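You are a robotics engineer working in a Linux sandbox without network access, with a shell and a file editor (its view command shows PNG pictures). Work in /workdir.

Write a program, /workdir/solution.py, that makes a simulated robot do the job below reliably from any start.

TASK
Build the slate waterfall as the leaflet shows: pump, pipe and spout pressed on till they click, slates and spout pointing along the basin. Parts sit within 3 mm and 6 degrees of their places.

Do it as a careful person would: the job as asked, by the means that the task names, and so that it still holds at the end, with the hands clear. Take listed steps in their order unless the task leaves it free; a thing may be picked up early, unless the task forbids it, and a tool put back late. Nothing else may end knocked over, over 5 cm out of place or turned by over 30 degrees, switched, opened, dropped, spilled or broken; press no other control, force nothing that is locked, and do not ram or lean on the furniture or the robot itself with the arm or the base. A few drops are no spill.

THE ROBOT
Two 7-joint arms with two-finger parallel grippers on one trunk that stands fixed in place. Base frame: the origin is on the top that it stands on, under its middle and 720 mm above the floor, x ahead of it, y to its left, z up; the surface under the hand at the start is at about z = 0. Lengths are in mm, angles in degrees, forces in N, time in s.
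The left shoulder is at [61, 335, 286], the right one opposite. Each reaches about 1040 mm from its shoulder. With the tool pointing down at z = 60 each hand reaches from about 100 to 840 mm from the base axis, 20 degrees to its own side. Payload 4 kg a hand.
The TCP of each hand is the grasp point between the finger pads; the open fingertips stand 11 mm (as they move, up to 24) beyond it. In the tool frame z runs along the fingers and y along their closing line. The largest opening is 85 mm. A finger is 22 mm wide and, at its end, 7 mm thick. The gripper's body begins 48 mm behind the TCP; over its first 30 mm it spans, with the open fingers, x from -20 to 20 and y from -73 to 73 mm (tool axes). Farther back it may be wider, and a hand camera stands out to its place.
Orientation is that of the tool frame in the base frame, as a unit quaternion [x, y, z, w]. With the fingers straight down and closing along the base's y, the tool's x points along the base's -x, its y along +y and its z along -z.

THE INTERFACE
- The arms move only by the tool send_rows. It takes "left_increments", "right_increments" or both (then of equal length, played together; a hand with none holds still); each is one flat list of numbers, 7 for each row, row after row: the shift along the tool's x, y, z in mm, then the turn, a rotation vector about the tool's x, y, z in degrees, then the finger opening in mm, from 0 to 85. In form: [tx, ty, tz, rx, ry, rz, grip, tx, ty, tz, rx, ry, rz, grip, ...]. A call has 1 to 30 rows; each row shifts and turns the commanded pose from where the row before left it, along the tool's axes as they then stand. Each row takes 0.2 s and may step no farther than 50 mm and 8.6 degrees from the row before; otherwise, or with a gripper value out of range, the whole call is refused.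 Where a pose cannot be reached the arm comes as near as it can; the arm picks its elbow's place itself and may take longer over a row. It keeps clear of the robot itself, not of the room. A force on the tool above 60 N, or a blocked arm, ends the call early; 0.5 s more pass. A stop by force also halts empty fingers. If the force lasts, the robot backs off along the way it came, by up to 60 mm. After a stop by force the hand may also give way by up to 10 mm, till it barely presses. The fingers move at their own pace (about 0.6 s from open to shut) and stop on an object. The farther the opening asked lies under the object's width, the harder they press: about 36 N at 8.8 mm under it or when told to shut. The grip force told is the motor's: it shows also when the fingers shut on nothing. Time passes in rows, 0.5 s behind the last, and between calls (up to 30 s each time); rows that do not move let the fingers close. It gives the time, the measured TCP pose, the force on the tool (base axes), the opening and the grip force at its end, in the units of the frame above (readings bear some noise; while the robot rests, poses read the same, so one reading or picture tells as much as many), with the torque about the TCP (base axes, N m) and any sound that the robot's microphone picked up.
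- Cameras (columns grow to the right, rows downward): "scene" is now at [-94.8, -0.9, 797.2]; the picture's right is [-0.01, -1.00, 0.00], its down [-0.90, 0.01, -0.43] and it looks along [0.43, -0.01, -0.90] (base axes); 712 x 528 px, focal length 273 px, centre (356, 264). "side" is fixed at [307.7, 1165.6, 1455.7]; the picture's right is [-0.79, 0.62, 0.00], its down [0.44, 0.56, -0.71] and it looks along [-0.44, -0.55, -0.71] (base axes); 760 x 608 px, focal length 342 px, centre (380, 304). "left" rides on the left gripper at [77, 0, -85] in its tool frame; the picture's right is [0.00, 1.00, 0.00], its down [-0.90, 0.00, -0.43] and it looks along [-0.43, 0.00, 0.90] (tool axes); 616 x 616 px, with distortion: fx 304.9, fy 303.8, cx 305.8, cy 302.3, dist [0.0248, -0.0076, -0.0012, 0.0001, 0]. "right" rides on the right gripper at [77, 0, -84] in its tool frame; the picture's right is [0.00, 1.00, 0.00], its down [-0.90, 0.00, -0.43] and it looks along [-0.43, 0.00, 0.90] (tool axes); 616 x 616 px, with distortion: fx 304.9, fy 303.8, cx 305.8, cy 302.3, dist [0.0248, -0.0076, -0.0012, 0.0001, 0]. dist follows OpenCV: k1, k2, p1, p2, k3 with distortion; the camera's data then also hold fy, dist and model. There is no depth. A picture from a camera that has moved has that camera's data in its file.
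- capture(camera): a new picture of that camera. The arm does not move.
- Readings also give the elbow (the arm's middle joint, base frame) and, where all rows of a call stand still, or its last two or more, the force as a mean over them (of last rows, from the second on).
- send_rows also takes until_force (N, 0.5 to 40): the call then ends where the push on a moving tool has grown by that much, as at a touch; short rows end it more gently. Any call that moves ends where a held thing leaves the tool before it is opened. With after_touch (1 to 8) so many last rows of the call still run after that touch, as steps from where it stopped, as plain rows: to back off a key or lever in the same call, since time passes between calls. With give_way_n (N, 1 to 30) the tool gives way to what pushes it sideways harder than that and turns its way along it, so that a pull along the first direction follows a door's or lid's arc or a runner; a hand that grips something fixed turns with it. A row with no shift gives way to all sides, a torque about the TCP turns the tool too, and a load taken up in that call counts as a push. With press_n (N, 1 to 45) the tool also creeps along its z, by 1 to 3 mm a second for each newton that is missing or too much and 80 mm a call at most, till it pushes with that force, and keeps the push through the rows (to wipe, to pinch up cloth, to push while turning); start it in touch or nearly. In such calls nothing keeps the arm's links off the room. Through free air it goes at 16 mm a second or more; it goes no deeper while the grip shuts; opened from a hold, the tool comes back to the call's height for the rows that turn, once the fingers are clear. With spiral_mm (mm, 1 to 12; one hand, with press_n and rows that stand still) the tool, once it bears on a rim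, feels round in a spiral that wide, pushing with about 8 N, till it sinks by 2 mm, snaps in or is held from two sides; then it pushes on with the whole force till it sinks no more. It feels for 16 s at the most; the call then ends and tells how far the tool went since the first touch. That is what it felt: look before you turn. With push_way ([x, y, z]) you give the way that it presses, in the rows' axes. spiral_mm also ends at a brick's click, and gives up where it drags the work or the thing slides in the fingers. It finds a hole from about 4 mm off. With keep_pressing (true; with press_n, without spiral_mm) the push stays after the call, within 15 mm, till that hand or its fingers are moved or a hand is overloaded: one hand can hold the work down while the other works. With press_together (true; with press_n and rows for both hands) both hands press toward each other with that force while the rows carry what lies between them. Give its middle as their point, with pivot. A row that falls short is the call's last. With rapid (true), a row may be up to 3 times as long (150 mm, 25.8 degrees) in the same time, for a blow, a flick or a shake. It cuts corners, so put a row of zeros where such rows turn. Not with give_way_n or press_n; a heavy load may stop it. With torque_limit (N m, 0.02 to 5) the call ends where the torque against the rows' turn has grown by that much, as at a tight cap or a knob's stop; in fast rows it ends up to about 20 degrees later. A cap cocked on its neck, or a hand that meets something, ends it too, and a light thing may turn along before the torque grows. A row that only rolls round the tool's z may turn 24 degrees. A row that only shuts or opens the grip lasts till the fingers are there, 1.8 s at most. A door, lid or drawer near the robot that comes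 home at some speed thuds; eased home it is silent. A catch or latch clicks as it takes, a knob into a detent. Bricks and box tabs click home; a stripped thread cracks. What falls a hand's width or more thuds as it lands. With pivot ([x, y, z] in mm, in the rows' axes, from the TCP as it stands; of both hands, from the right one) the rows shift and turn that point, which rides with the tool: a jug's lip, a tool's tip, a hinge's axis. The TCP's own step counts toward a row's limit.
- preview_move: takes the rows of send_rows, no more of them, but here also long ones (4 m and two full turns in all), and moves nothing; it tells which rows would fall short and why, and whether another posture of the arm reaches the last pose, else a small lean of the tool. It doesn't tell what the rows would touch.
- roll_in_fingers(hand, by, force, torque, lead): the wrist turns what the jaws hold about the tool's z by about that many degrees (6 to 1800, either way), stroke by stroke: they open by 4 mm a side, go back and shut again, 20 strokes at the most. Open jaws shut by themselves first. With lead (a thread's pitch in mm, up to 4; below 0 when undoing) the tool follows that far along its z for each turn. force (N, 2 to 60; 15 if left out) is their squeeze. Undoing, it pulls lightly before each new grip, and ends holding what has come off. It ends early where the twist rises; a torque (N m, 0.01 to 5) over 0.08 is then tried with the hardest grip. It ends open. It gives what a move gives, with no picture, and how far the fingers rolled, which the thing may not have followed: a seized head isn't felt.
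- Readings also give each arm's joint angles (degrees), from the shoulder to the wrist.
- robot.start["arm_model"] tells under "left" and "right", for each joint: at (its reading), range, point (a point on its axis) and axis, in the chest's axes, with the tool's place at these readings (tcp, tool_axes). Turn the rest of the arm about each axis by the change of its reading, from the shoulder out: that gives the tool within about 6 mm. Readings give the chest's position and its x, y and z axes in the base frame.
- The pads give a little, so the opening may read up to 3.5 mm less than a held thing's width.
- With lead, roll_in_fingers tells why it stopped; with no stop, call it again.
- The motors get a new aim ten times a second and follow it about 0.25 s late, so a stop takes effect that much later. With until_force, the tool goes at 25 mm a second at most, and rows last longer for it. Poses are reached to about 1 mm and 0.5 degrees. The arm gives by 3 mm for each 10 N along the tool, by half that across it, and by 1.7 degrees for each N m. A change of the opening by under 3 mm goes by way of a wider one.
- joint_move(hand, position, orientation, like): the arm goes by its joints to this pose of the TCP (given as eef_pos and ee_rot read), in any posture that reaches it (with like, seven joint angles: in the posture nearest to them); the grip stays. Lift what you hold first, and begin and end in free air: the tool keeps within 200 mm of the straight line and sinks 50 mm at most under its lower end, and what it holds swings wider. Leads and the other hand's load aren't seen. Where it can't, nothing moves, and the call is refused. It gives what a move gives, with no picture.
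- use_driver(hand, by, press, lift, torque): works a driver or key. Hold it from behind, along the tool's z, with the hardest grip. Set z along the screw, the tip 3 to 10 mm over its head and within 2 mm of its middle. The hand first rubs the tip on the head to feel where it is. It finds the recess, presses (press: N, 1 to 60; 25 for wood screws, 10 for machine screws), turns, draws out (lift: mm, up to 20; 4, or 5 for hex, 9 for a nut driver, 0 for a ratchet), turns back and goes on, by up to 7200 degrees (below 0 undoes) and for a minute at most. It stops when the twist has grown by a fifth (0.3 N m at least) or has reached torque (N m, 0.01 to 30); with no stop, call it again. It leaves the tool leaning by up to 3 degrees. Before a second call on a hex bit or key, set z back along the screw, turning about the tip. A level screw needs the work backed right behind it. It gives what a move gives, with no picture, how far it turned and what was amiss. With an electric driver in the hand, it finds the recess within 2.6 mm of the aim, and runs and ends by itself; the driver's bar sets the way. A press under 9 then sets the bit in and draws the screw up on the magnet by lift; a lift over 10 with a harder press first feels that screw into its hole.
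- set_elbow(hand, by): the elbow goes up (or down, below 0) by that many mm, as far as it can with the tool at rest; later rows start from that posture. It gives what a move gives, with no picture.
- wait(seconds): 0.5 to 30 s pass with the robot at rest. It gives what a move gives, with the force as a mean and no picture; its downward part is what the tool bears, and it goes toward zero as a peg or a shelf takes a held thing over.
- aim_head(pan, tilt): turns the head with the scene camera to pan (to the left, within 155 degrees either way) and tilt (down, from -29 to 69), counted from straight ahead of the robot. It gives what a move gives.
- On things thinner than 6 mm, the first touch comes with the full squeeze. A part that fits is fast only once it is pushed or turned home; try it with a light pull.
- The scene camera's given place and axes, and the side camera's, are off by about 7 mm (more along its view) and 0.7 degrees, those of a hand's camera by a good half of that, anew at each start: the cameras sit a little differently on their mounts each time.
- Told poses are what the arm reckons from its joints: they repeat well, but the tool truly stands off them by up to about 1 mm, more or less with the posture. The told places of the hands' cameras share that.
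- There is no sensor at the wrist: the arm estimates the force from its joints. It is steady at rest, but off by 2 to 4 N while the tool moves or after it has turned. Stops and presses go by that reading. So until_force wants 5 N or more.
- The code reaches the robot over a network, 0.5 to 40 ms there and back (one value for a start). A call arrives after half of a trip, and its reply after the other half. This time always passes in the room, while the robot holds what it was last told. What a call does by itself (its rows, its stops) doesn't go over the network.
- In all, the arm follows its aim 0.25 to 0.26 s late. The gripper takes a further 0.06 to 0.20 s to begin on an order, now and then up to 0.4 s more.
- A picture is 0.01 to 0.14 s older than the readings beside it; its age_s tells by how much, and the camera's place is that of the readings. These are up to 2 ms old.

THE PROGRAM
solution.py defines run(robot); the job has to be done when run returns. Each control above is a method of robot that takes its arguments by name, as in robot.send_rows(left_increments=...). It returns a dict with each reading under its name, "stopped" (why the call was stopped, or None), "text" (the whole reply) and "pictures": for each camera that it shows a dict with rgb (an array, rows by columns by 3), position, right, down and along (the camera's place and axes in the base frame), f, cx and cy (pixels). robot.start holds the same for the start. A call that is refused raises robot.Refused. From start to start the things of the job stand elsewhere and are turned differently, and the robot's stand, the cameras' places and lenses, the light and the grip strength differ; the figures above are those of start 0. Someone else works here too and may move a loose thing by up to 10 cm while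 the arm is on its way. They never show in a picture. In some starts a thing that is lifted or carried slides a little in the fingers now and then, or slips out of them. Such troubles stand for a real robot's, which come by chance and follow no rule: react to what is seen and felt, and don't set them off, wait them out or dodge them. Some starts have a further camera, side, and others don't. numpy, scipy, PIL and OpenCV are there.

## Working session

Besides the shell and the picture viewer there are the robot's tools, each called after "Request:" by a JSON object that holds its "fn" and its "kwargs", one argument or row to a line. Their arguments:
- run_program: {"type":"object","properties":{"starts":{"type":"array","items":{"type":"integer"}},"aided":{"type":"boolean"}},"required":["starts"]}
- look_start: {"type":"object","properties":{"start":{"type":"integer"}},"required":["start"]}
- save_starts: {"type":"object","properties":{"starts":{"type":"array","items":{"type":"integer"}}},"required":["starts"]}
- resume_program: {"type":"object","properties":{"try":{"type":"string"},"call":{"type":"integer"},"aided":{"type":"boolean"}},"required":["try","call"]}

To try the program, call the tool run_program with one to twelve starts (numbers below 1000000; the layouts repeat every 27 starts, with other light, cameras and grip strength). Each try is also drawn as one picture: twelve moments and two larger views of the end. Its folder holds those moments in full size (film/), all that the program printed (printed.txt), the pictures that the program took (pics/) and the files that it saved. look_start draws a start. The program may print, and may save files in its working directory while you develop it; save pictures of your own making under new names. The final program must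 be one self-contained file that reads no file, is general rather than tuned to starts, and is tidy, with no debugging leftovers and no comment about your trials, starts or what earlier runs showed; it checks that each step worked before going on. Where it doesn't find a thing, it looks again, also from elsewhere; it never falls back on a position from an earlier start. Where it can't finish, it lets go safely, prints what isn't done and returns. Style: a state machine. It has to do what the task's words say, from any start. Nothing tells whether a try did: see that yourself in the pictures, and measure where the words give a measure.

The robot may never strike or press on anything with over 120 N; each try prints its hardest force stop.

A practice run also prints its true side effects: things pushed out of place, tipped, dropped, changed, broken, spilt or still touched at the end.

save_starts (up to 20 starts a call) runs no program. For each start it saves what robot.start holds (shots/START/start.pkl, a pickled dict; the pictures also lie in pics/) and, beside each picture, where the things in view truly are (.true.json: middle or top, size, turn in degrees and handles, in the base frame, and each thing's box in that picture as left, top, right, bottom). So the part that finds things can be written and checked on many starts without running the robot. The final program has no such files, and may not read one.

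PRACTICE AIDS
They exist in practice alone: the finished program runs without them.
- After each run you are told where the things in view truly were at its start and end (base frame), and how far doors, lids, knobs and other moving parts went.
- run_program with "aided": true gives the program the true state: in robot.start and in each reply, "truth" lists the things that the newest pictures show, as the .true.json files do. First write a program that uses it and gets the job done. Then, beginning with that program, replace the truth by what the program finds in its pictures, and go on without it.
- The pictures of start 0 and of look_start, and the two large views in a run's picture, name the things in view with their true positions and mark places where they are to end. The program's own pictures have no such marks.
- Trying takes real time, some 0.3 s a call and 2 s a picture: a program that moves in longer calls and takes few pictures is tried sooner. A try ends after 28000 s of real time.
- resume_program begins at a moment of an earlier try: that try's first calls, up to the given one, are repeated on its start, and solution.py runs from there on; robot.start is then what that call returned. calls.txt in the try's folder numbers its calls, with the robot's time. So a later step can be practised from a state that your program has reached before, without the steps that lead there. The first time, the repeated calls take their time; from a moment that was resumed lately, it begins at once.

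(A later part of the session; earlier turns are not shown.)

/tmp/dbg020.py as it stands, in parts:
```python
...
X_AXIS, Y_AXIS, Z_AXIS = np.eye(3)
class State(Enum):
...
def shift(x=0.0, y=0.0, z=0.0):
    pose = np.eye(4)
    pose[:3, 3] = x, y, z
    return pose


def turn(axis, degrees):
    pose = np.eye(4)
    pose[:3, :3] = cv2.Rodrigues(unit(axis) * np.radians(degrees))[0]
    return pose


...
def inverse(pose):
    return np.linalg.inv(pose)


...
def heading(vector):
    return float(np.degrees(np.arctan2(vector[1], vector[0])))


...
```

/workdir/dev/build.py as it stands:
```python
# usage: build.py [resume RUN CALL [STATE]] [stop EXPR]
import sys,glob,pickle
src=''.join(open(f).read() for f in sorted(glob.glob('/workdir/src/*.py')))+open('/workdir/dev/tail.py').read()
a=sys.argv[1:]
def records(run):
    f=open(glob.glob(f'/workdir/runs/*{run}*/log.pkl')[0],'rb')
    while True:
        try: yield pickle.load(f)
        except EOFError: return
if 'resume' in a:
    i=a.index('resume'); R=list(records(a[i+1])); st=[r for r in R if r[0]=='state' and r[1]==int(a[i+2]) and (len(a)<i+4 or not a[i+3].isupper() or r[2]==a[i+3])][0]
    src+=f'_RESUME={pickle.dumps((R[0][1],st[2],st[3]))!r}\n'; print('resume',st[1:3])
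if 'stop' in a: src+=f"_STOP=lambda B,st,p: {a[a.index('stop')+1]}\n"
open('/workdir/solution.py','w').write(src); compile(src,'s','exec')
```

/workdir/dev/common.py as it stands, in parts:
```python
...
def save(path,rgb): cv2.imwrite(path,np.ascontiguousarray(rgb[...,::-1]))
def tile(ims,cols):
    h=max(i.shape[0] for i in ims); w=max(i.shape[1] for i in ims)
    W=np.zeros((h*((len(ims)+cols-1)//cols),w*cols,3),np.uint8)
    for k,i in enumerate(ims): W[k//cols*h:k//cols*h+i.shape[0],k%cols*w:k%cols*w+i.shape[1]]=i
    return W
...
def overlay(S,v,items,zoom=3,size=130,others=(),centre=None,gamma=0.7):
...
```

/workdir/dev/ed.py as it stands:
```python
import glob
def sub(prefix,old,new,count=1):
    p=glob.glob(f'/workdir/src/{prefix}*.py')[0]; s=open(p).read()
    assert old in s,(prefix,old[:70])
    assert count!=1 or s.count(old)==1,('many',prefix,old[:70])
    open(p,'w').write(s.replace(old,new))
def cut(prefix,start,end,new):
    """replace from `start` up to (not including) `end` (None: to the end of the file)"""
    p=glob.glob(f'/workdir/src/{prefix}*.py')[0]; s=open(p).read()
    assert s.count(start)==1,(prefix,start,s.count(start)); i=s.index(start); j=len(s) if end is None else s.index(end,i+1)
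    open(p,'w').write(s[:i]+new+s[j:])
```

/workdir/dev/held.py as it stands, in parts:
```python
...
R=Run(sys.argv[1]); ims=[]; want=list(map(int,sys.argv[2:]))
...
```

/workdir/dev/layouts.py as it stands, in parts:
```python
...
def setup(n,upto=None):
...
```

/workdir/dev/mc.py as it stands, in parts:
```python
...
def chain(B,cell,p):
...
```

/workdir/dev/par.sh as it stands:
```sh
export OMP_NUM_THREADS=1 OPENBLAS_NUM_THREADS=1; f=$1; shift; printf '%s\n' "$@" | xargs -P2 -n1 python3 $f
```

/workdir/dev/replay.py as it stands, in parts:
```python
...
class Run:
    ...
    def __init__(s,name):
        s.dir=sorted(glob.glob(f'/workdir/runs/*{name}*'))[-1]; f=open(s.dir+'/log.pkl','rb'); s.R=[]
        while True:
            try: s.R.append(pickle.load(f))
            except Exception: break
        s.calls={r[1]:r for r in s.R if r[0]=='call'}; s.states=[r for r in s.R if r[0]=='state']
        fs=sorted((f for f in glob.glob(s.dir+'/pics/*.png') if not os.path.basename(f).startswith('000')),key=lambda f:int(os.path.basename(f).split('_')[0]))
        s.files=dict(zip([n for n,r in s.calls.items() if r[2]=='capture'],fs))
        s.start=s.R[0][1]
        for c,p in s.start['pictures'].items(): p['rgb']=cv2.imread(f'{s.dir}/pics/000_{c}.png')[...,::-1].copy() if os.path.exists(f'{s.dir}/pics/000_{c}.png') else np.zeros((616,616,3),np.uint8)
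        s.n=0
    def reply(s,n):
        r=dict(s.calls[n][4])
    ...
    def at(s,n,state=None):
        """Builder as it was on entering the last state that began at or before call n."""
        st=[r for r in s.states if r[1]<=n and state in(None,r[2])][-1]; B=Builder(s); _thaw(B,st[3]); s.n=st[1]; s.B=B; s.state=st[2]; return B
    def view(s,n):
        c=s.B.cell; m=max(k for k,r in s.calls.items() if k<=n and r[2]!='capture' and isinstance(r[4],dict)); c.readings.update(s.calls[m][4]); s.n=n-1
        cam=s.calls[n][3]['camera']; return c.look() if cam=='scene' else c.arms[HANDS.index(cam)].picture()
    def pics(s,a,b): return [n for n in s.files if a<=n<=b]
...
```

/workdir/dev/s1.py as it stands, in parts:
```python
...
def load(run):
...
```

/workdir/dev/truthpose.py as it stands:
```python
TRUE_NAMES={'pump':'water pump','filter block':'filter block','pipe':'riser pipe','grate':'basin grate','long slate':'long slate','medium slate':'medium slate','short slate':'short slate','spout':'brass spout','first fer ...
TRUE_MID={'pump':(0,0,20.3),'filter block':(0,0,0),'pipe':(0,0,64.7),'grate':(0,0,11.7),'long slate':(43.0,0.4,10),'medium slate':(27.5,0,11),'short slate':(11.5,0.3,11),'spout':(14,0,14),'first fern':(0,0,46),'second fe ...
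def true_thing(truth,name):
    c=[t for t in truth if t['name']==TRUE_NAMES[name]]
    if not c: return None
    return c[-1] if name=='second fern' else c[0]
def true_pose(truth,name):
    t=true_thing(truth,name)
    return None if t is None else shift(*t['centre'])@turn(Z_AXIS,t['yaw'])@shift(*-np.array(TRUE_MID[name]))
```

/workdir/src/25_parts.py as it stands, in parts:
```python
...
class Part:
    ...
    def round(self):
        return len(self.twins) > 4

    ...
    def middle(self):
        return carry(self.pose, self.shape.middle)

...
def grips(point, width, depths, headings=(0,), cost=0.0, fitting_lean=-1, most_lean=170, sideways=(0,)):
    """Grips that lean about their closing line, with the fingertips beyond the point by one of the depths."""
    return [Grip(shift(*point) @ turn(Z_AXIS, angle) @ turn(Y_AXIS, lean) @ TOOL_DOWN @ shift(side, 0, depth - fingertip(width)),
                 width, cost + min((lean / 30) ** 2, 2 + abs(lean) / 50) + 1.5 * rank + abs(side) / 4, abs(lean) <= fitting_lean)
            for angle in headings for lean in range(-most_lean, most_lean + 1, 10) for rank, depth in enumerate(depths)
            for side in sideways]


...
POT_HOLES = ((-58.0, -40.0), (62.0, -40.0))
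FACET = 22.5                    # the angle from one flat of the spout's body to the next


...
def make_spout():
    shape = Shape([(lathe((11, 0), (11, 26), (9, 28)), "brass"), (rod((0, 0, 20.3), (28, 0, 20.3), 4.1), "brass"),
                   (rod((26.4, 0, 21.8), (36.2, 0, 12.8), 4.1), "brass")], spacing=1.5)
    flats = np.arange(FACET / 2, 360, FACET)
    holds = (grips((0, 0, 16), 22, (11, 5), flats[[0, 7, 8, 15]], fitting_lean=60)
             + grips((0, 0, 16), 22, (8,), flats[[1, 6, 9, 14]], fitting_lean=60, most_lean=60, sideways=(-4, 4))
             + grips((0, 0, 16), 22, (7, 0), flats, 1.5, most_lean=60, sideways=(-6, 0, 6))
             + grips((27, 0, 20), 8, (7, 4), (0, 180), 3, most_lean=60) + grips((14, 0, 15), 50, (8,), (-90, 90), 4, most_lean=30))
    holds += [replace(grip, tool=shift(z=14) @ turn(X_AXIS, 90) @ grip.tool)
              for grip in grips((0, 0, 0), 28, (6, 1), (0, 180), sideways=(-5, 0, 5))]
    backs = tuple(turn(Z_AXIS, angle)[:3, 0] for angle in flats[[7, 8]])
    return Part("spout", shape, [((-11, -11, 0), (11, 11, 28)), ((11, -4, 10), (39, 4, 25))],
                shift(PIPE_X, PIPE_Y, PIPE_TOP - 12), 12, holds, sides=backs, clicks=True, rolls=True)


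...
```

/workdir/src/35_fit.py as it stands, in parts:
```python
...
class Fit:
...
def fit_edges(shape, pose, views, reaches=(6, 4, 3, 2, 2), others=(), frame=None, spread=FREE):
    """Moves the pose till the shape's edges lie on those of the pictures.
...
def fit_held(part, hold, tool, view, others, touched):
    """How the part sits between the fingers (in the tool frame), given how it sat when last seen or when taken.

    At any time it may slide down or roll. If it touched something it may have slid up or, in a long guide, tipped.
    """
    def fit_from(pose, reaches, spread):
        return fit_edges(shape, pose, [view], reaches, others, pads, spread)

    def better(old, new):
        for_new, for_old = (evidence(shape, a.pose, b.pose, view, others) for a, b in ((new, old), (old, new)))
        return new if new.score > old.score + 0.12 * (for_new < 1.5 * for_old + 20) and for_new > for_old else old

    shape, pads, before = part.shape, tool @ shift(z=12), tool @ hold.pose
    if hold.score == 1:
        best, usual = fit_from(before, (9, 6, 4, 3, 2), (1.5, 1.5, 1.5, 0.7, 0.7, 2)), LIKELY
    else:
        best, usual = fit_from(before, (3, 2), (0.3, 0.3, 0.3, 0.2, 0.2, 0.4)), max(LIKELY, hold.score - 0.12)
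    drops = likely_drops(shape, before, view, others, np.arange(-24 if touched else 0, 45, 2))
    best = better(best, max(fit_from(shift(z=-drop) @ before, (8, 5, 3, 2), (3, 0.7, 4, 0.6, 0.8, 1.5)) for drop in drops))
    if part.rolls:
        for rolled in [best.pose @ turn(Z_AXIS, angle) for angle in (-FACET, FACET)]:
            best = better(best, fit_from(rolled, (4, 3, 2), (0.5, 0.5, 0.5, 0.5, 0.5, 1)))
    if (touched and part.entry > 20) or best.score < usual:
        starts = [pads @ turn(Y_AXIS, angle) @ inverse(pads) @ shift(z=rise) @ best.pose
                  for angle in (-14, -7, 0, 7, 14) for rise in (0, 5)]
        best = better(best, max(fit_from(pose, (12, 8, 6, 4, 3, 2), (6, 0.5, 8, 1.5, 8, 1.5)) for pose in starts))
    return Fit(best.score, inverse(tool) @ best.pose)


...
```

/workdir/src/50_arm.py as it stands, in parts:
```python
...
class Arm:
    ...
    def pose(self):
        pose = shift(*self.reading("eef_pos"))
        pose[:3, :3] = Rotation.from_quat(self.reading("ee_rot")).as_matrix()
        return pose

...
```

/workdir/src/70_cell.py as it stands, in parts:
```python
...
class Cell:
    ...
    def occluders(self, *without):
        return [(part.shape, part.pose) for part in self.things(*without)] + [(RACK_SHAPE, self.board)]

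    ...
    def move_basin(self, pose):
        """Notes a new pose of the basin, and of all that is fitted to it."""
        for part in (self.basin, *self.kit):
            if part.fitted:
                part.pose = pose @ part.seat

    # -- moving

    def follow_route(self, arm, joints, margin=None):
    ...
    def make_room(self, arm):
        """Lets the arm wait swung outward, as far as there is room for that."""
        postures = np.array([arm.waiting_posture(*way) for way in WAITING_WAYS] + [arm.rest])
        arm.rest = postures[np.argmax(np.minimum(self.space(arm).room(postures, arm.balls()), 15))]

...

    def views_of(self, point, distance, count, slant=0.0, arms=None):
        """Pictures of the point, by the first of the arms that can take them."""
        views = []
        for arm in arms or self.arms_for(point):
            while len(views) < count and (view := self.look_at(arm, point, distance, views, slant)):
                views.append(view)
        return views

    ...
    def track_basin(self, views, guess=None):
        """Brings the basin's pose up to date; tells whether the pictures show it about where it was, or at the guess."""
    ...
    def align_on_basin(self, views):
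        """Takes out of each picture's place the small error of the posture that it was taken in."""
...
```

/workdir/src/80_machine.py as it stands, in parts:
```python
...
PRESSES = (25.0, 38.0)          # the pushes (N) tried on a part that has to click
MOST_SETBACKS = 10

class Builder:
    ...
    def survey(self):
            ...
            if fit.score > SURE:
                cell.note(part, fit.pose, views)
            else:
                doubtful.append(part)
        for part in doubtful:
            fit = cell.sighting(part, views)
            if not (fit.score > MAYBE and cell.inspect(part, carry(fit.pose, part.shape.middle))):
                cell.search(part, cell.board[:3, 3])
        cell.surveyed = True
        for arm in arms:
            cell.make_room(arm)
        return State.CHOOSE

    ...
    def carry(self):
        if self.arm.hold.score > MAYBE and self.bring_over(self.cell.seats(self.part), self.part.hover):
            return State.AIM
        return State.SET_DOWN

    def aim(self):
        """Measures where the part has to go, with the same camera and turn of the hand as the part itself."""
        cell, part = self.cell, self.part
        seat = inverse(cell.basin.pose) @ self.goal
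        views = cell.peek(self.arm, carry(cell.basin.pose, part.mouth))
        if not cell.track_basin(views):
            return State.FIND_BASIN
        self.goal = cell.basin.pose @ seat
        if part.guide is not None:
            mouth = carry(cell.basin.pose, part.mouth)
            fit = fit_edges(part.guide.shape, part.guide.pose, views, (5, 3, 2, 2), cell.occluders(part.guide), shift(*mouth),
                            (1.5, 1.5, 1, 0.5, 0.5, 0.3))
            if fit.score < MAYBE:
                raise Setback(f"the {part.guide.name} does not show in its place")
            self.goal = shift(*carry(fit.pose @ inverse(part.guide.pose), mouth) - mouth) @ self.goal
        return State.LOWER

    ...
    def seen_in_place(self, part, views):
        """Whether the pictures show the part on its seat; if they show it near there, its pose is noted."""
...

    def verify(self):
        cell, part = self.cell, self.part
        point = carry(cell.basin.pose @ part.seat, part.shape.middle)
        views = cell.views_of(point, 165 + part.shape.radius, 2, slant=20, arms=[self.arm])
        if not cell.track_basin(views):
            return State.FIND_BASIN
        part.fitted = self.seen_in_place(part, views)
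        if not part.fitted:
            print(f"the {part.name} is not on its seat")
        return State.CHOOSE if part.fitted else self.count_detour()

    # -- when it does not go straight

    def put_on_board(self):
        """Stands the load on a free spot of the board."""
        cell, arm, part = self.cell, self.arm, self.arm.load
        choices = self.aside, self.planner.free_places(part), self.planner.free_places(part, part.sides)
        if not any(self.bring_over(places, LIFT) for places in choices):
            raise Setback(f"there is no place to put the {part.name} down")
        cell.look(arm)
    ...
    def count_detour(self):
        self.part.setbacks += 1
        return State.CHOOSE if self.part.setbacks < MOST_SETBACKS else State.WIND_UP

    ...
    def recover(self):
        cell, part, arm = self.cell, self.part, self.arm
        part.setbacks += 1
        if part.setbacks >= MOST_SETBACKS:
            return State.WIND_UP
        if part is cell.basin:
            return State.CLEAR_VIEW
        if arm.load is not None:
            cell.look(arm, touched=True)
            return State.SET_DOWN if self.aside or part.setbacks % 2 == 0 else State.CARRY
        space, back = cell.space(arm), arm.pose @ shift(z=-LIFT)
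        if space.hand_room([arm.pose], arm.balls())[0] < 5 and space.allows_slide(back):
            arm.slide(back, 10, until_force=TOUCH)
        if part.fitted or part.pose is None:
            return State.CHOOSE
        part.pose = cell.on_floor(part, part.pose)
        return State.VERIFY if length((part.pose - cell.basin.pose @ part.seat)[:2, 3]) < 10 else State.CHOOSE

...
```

```bash
cd /workdir/dev; python3 - <<'E'
s=open('replay.py').read()
s=s.replace("        s.start=s.R[0][1]\n","""        s.start=s.R[0][1]
        if 'left' not in s.start['pictures'] or 'right' not in s.start['pictures'] or s.start['time']>1:
            s.start=pickle.load(open(sorted(glob.glob('/workdir/runs/*_'+s.dir.split('_')[-1]+'/log.pkl'))[0],'rb'))[1]
""")
open('replay.py','w').write(s)
E
cat held.py; cat roll.py; cat > v9.py <<'E'
from replay import *
ims=[]
for a in sys.argv[1:]:
    name,*ns=a.split(':'); R=Run(name)
    for n in map(int,ns):
        nx=[s for s in R.states if s[1]>=n][0]; B=R.at(nx[1],nx[2]); hold=B.arm.hold.pose; v=R.view(n); arm=B.arm
        ims.append(overlay(S,v,[(B.part.shape,v.told@inverse(arm.camera)@hold)],1.6,200))
save('/tmp/a.png',tile(ims,4))
E
python3 v9.py 025_start707:351:360 025_start716:342:350 025_start717:414:423 026_start708:56:66; grep -h "plan spout.*aside 0" ../runs/02[05]*/trace.txt | awk '{print $3,$7,$(NF-2)}' | xargs
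```

```text
# held.py RUN call call ... : overlays of the held part
from replay import *
R=Run(sys.argv[1]); ims=[]; want=list(map(int,sys.argv[2:]))
for w in want:
    B=R.at(w-1); a=B.arm; hold=a.hold
    for n in R.pics(R.n+1,w):
        v=R.view(n); tool=v.told@inverse(a.camera); hold=fit_held(B.part,hold,tool,v,B.cell.occluders(),R.state=="LOWER")
    px=v.project(carry(tool@hold.pose,B.part.shape.corners)).clip(0,616); size=np.ptp(px,axis=0).max()+90
    ims.append(overlay(S,v,[(B.part.shape,tool@hold.pose)],zoom=500/size,size=size,centre=(px.min(0)+px.max(0))/2,others=B.cell.occluders())); print(w,round(hold.score,2),six(hold.pose))
save('/tmp/a.png',tile(ims,min(3,len(ims))))
# roll.py RUN... : evidence for the true roll and for +-22.5 deg in each picture of the held spout
from replay import *
exec(open('/workdir/dev/truthpose.py').read())
for name in sys.argv[1:]:
    R=Run(name)
    for k,st in enumerate(R.states):
        end=R.states[k+1][1] if k+1<len(R.states) else max(R.calls)
        if st[2] not in('CARRY','SET_DOWN','AIM'): continue
        B=R.at(st[1],st[2]); a=B.arm
        if a.load is None or a.load.name!='spout': continue
        for n in R.pics(st[1]+(R.states[k-1][2]!='PICK'),end)[:2]:
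            v=R.view(n); tool=v.told@inverse(a.camera); sh=a.load.shape; oth=B.cell.occluders(); pose=tool@a.hold.pose
            T=[t for t in R.calls[n][4].get('truth',[]) if 'spout' in t['name']]
            if not T or T[0]['tilt']>30: continue
            err=wrap(heading(pose[:3,0])-T[0]['yaw']); w=(0,0,sh.middle[2])
            fs=[fit_edges(sh,p,[v],(6,4,3,2),oth,p@shift(*w),(1,1,1,.5,3,3)) for p in (pose@turn(Z_AXIS,an-err) for an in (0,-22.5,22.5))]
            print(name,n,f'err {err:.0f} true {fs[0].score:.2f} |',' | '.join(f'{f.score:.2f} false {evidence(sh,f.pose,fs[0].pose,v,oth):.0f} true {evidence(sh,fs[0].pose,f.pose,v,oth):.0f}' for f in fs[1:]))
        if name.endswith('84') and st[1]>450: break
right 2.3 168.8 right 1.2 -168.8 right 1.2 -168.8 right 1.2 168.8 right 1.5 168.8 right 5.1 11.3 right 2.6 168.8 right 2.8 168.8 right 2.3 168.8 right 1.5 168.8 right 1.2 -168.8 left 0.5 11.3 right 1.6 11.3 left 3.4 146.2 right 5.2 11.3 right 1.0 168.8 right 1.7 -168.8 left 1.4 11.3 left 3.8 11.3 right 1.9 -146.2 left 0.6 11.3 right 2.4 -146.2 left 1.9 11.3 right 1.4 -168.8 right 1.0 168.8 left 2.9 146.2 left 0.9 -11.2 right 1.2 -168.8
```

View /tmp/a.png

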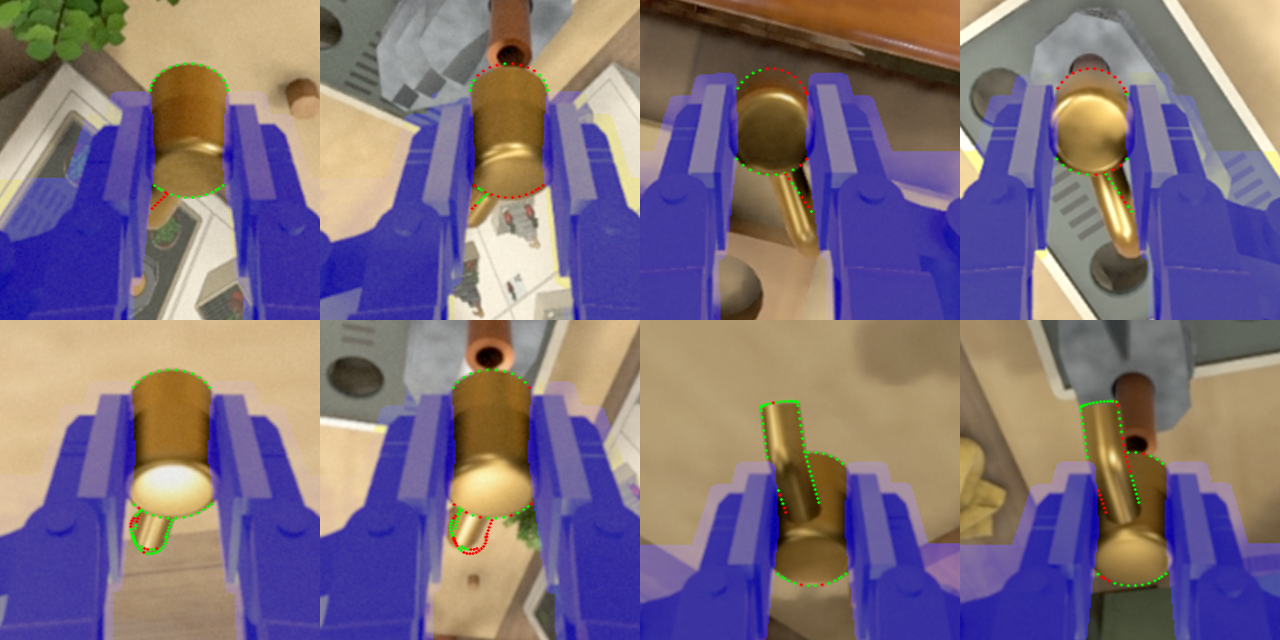

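```bash
cd /workdir/dev; python3 - <<'E'
from ed import *
cut('25','    holds = (grips((0, 0, 16), 22, (11, 5)','             + grips((0, 0, 16), 22, (7, 0)','''    # It is fitted only with its nozzle toward the hand's camera, which then shows how it points.
    holds = (grips((0, 0, 16), 22, (11, 5), flats[[0, 15]], fitting_lean=60) + grips((0, 0, 16), 22, (11, 5), flats[[7, 8]])
             + grips((0, 0, 16), 22, (8,), flats[[1, 14]], 1, fitting_lean=60, most_lean=60, sideways=(-4, 4))
''')
cut('35','    if part.rolls:','    if (touched and part.entry','''    if part.rolls:
        axle = best.pose @ shift(z=shape.middle[2])
        best = better(best, max(fit_from(best.pose @ turn(Z_AXIS, angle), (6, 4, 3, 2), (0.5, 0.5, 0.5, 0.5, 1, 5), axle)
                                for angle in range(-24, 25, 4)))
''')
sub('35','''    def fit_from(pose, reaches, spread):
        return fit_edges(shape, pose, [view], reaches, others, pads, spread)
''','''    shape, pads, before = part.shape, tool @ shift(z=12), tool @ hold.pose

    def fit_from(pose, reaches, spread, frame=pads):
        return fit_edges(shape, pose, [view], reaches, others, frame, spread)
''')
sub('35','''
    shape, pads, before = part.shape, tool @ shift(z=12), tool @ hold.pose
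    if hold.score == 1:''','''
    if hold.score == 1:''')
sub('25','''FACET = 22.5                    # the angle from one flat of the spout's body to the next
''','')
sub('25','np.arange(FACET / 2, 360, FACET)','np.arange(11.25, 360, 22.5)')
E
cat > roll.py <<'E'
# roll.py RUN : yaw errors of the held spout after fit_held, from holds that are wrong by several angles
from replay import *
for name in sys.argv[1:]:
    R=Run(name)
    for k,st in enumerate(R.states):
        end=R.states[k+1][1] if k+1<len(R.states) else max(R.calls)
        if st[2] not in('AIM',): continue
        B=R.at(st[1],st[2]); a=B.arm
        if a.load is None or a.load.name!='spout' or a.hold.pose[0,0]<0: continue
        ns=R.pics(st[1]+1,end+3)[:4]; vs=[R.view(n) for n in ns]; out=[]
        T=[[t for t in R.calls[n][4].get('truth',[]) if 'spout' in t['name']] for n in ns]
        if not all(T): continue
        for off in (0,3,-5,12,-18):
            hold=Fit(a.hold.score,a.hold.pose@turn(Z_AXIS,off)); e=[]
            for v,t in zip(vs,T):
                tool=v.told@inverse(a.camera); hold=fit_held(a.load,hold,tool,v,B.cell.occluders(),False); e.append(round((heading((tool@hold.pose)[:3,0])-t[0]['yaw']+180)%360-180))
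            out.append(','.join(map(str,e))+f' ({hold.score:.2f})')
        print(name,st[1],f'{heading(inverse(a.hold.pose)[:3,0]):.0f}',' | '.join(out),flush=True)
E
bash par.sh roll.py $(grep -lE "plan spout.*aside 0.*yaw -?(11|33|0|25)\." ../runs/0{16,17,18,19,2}*/trace.txt | cut -d/ -f3) 2>&1 | tail -40
```

```text
016_start104 337 25 0,0,0,0 (0.76) | 0,0,0,0 (0.76) | 0,0,0,0 (0.76) | 0,0,0,0 (0.76) | 0,0,0,0 (0.76)
016_start103 298 -0 0,-1,-1,-1 (0.60) | -2,-1,-1,-1 (0.60) | 0,-1,-1,-1 (0.61) | 0,-1,-1,-1 (0.55) | 0,-1,-1,-1 (0.54)
016_start81 362 0 1,1,1,0 (0.78) | 1,1,1,1 (0.77) | 1,1,1,1 (0.77) | 1,1,1,0 (0.78) | 1,1,1,0 (0.78)
016_start93 297 -0 0,0,0,0 (0.59) | -6,0,0,0 (0.78) | 0,0,0,0 (0.60) | 0,0,0,0 (0.60) | -1,-1,-1,-1 (0.76)
020_start84 445 12 0,0,0,0 (0.66) | 3,1,1,1 (0.66) | 1,1,1,1 (0.66) | 1,1,1,1 (0.66) | 0,0,0,0 (0.67)
020_start89 393 11 0,0,0,0 (0.71) | 3,3,0,0 (0.71) | 0,0,0,0 (0.72) | 0,0,0,0 (0.71) | 0,0,0,-1 (0.70)
020_start84 460 11 1,1,1,1 (0.69) | 1,1,1,1 (0.69) | 1,1,1,1 (0.69) | 1,1,1,1 (0.69) | 1,1,1,1 (0.70)
020_start84 476 12 1,1,1,1 (0.70) | 1,1,0,1 (0.72) | 1,1,0,0 (0.72) | 0,0,0,0 (0.73) | 0,0,0,0 (0.72)
020_start93 291 11 0,0,0,0 (0.49) | 1,1,1,1 (0.52) | 1,1,1,1 (0.50) | 1,1,1,1 (0.49) | 1,1,1,1 (0.50)
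020_start84 492 12 1,1,2,1 (0.69) | 0,1,1,0 (0.70) | 0,1,1,0 (0.70) | 0,0,1,0 (0.71) | 0,0,1,0 (0.71)
020_start84 508 12 2,1,1,1 (0.69) | 1,1,1,1 (0.69) | 1,1,1,1 (0.69) | 1,0,0,0 (0.70) | 1,1,1,1 (0.69)
025_start702 396 11 0,0,0,0 (0.66) | 3,1,1,1 (0.68) | 0,0,0,0 (0.66) | 0,0,0,0 (0.68) | 0,0,0,0 (0.65)
025_start706 327 11 1,1,1,1 (0.48) | 0,0,0,0 (0.54) | 0,0,0,0 (0.54) | 0,0,0,0 (0.54) | 1,1,0,0 (0.53)
025_start707 387 12 0,0,0,0 (0.71) | 0,0,0,0 (0.71) | 0,0,0,0 (0.71) | 0,0,0,0 (0.71) | 1,1,0,0 (0.72)
025_start709 440 11 0,0,0,0 (0.70) | 0,0,0,0 (0.70) | 0,0,0,0 (0.70) | 0,0,0,0 (0.70) | 1,1,1,1 (0.67)
025_start716 372 -11 0,0,-1,0 (0.70) | 1,1,1,1 (0.78) | 1,1,1,1 (0.78) | 0,0,0,0 (0.77) | 1,1,0,1 (0.78)
026_start708 59 -11 0,0,0,0 (0.68) | 0,0,0,0 (0.69) | 1,0,0,0 (0.69) | 0,0,0,0 (0.67) | 0,0,0,0 (0.69)grep: ../runs/017*/trace.txt: No such file or directory
grep: ../runs/019*/trace.txt: No such file or directory
```

```bash
cd /workdir/dev; tail -8 layouts.py; cat > w1.py <<'E'
from mc import *
for n in map(int,sys.argv[1:]):
    B,cell=setup(n,7); p=cell.kit[7]; t=time.time()
    print(n,chain(B,cell,p) if p.pose is not None else None,end='; ',flush=True)
E
bash par.sh w1.py $(seq 0 26) 2>&1 | tail
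```

```text
    for a in cell.arms:
        a.rest=a.waiting_posture(0,220,220); a.mount.calibrated=length(a.chain.shoulder-cell.basin.middle)<850
    for a in cell.arms:
        if all(b.mount.calibrated for b in cell.arms): cell.make_room(a)
        cell.readings[a.name+'_joint angles']=a.rest
    for p in cell.kit[:upto or 0]: p.fitted=True
    cell.move_basin(cell.basin.pose)
    return B,cell
0 P:l2 ; 1 P:r2 ; 2 P:r2 ; 3 P:r6 P:l2 ; 4 P:r5 ; 6 P:r4 ; 5 P:r4 ; 7 P:l2 ; 8 P:l2 ; 9 P:l4 ; 11 P:l2 ; 10 P:l5 P:l2 ; 13 P:r2 ; 14 P:l4 ; 12 P:r4 P:r4 ; 16 P:l4 ; 15 P:r6 P:l2 ; 18 P:r2 ; 17 P:r6 P:l2 ; 19 P:r2 ; 20 P:l3 ; 22 P:r3 ; 21 P:l2 ; 23 P:l5 ; 25 P:l2 ; 24 P:r6 P:l2 ; 26 P:l4 ; 
```

```bash
cd /workdir/dev; python3 - <<'E'
from ed import *
cut('80','    def verify(self):','    # -- when it does not go straight','''    def verify(self):
        """Looks from two sides whether the part is on its seat, and from two more if it does not seem to be."""
        cell, part, views = self.cell, self.part, []
        point = carry(cell.basin.pose @ part.seat, part.shape.middle)
        for count in (2, 4):
            views = cell.views_of(point, 165 + part.shape.radius, count, slant=20, arms=[self.arm], earlier=views)
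            if not cell.track_basin(views):
                return State.FIND_BASIN
            cell.align_on_basin(views)
            part.fitted = self.seen_in_place(part, views)
            if part.fitted:
                return State.CHOOSE
        print(f"the {part.name} is not on its seat")
        return self.count_detour()

''')
sub('80','''            return State.FIND_BASIN
        amiss = [''','''            return State.FIND_BASIN
        cell.align_on_basin(views)
        amiss = [''')
sub('80','''        if part.fitted or part.pose is None:
            return State.CHOOSE
''','''        if part.fitted:
            return State.CHOOSE
        if part.pose is None:
            return State.VERIFY
''')
sub('70','''    def views_of(self, point, distance, count, slant=0.0, arms=None):
        """Pictures of the point, by the first of the arms that can take them."""
        views = []
''','''    def views_of(self, point, distance, count, slant=0.0, arms=None, earlier=()):
        """That many pictures of the point: the earlier ones, and more by the first of the arms that can take them."""
        views = list(earlier)
''')
sub('80','''        cell.surveyed = True
        for arm in arms:
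            cell.make_room(arm)
''','''        cell.surveyed, self.arm = True, arms[-1]
        for arm in arms:
            cell.make_room(arm)
''')
sub('80','MOST_SETBACKS = 10','MOST_SETBACKS = 12')
E
cd ..; python3 dev/build.py; python3 -c "
for n in range(720,760): print(n,n%27,end='; ')"
```

```text
720 18; 721 19; 722 20; 723 21; 724 22; 725 23; 726 24; 727 25; 728 26; 729 0; 730 1; 731 2; 732 3; 733 4; 734 5; 735 6; 736 7; 737 8; 738 9; 739 10; 740 11; 741 12; 742 13; 743 14; 744 15; 745 16; 746 17; 747 18; 748 19; 749 20; 750 21; 751 22; 752 23; 753 24; 754 25; 755 26; 756 0; 757 1; 758 2; 759 3; 
```

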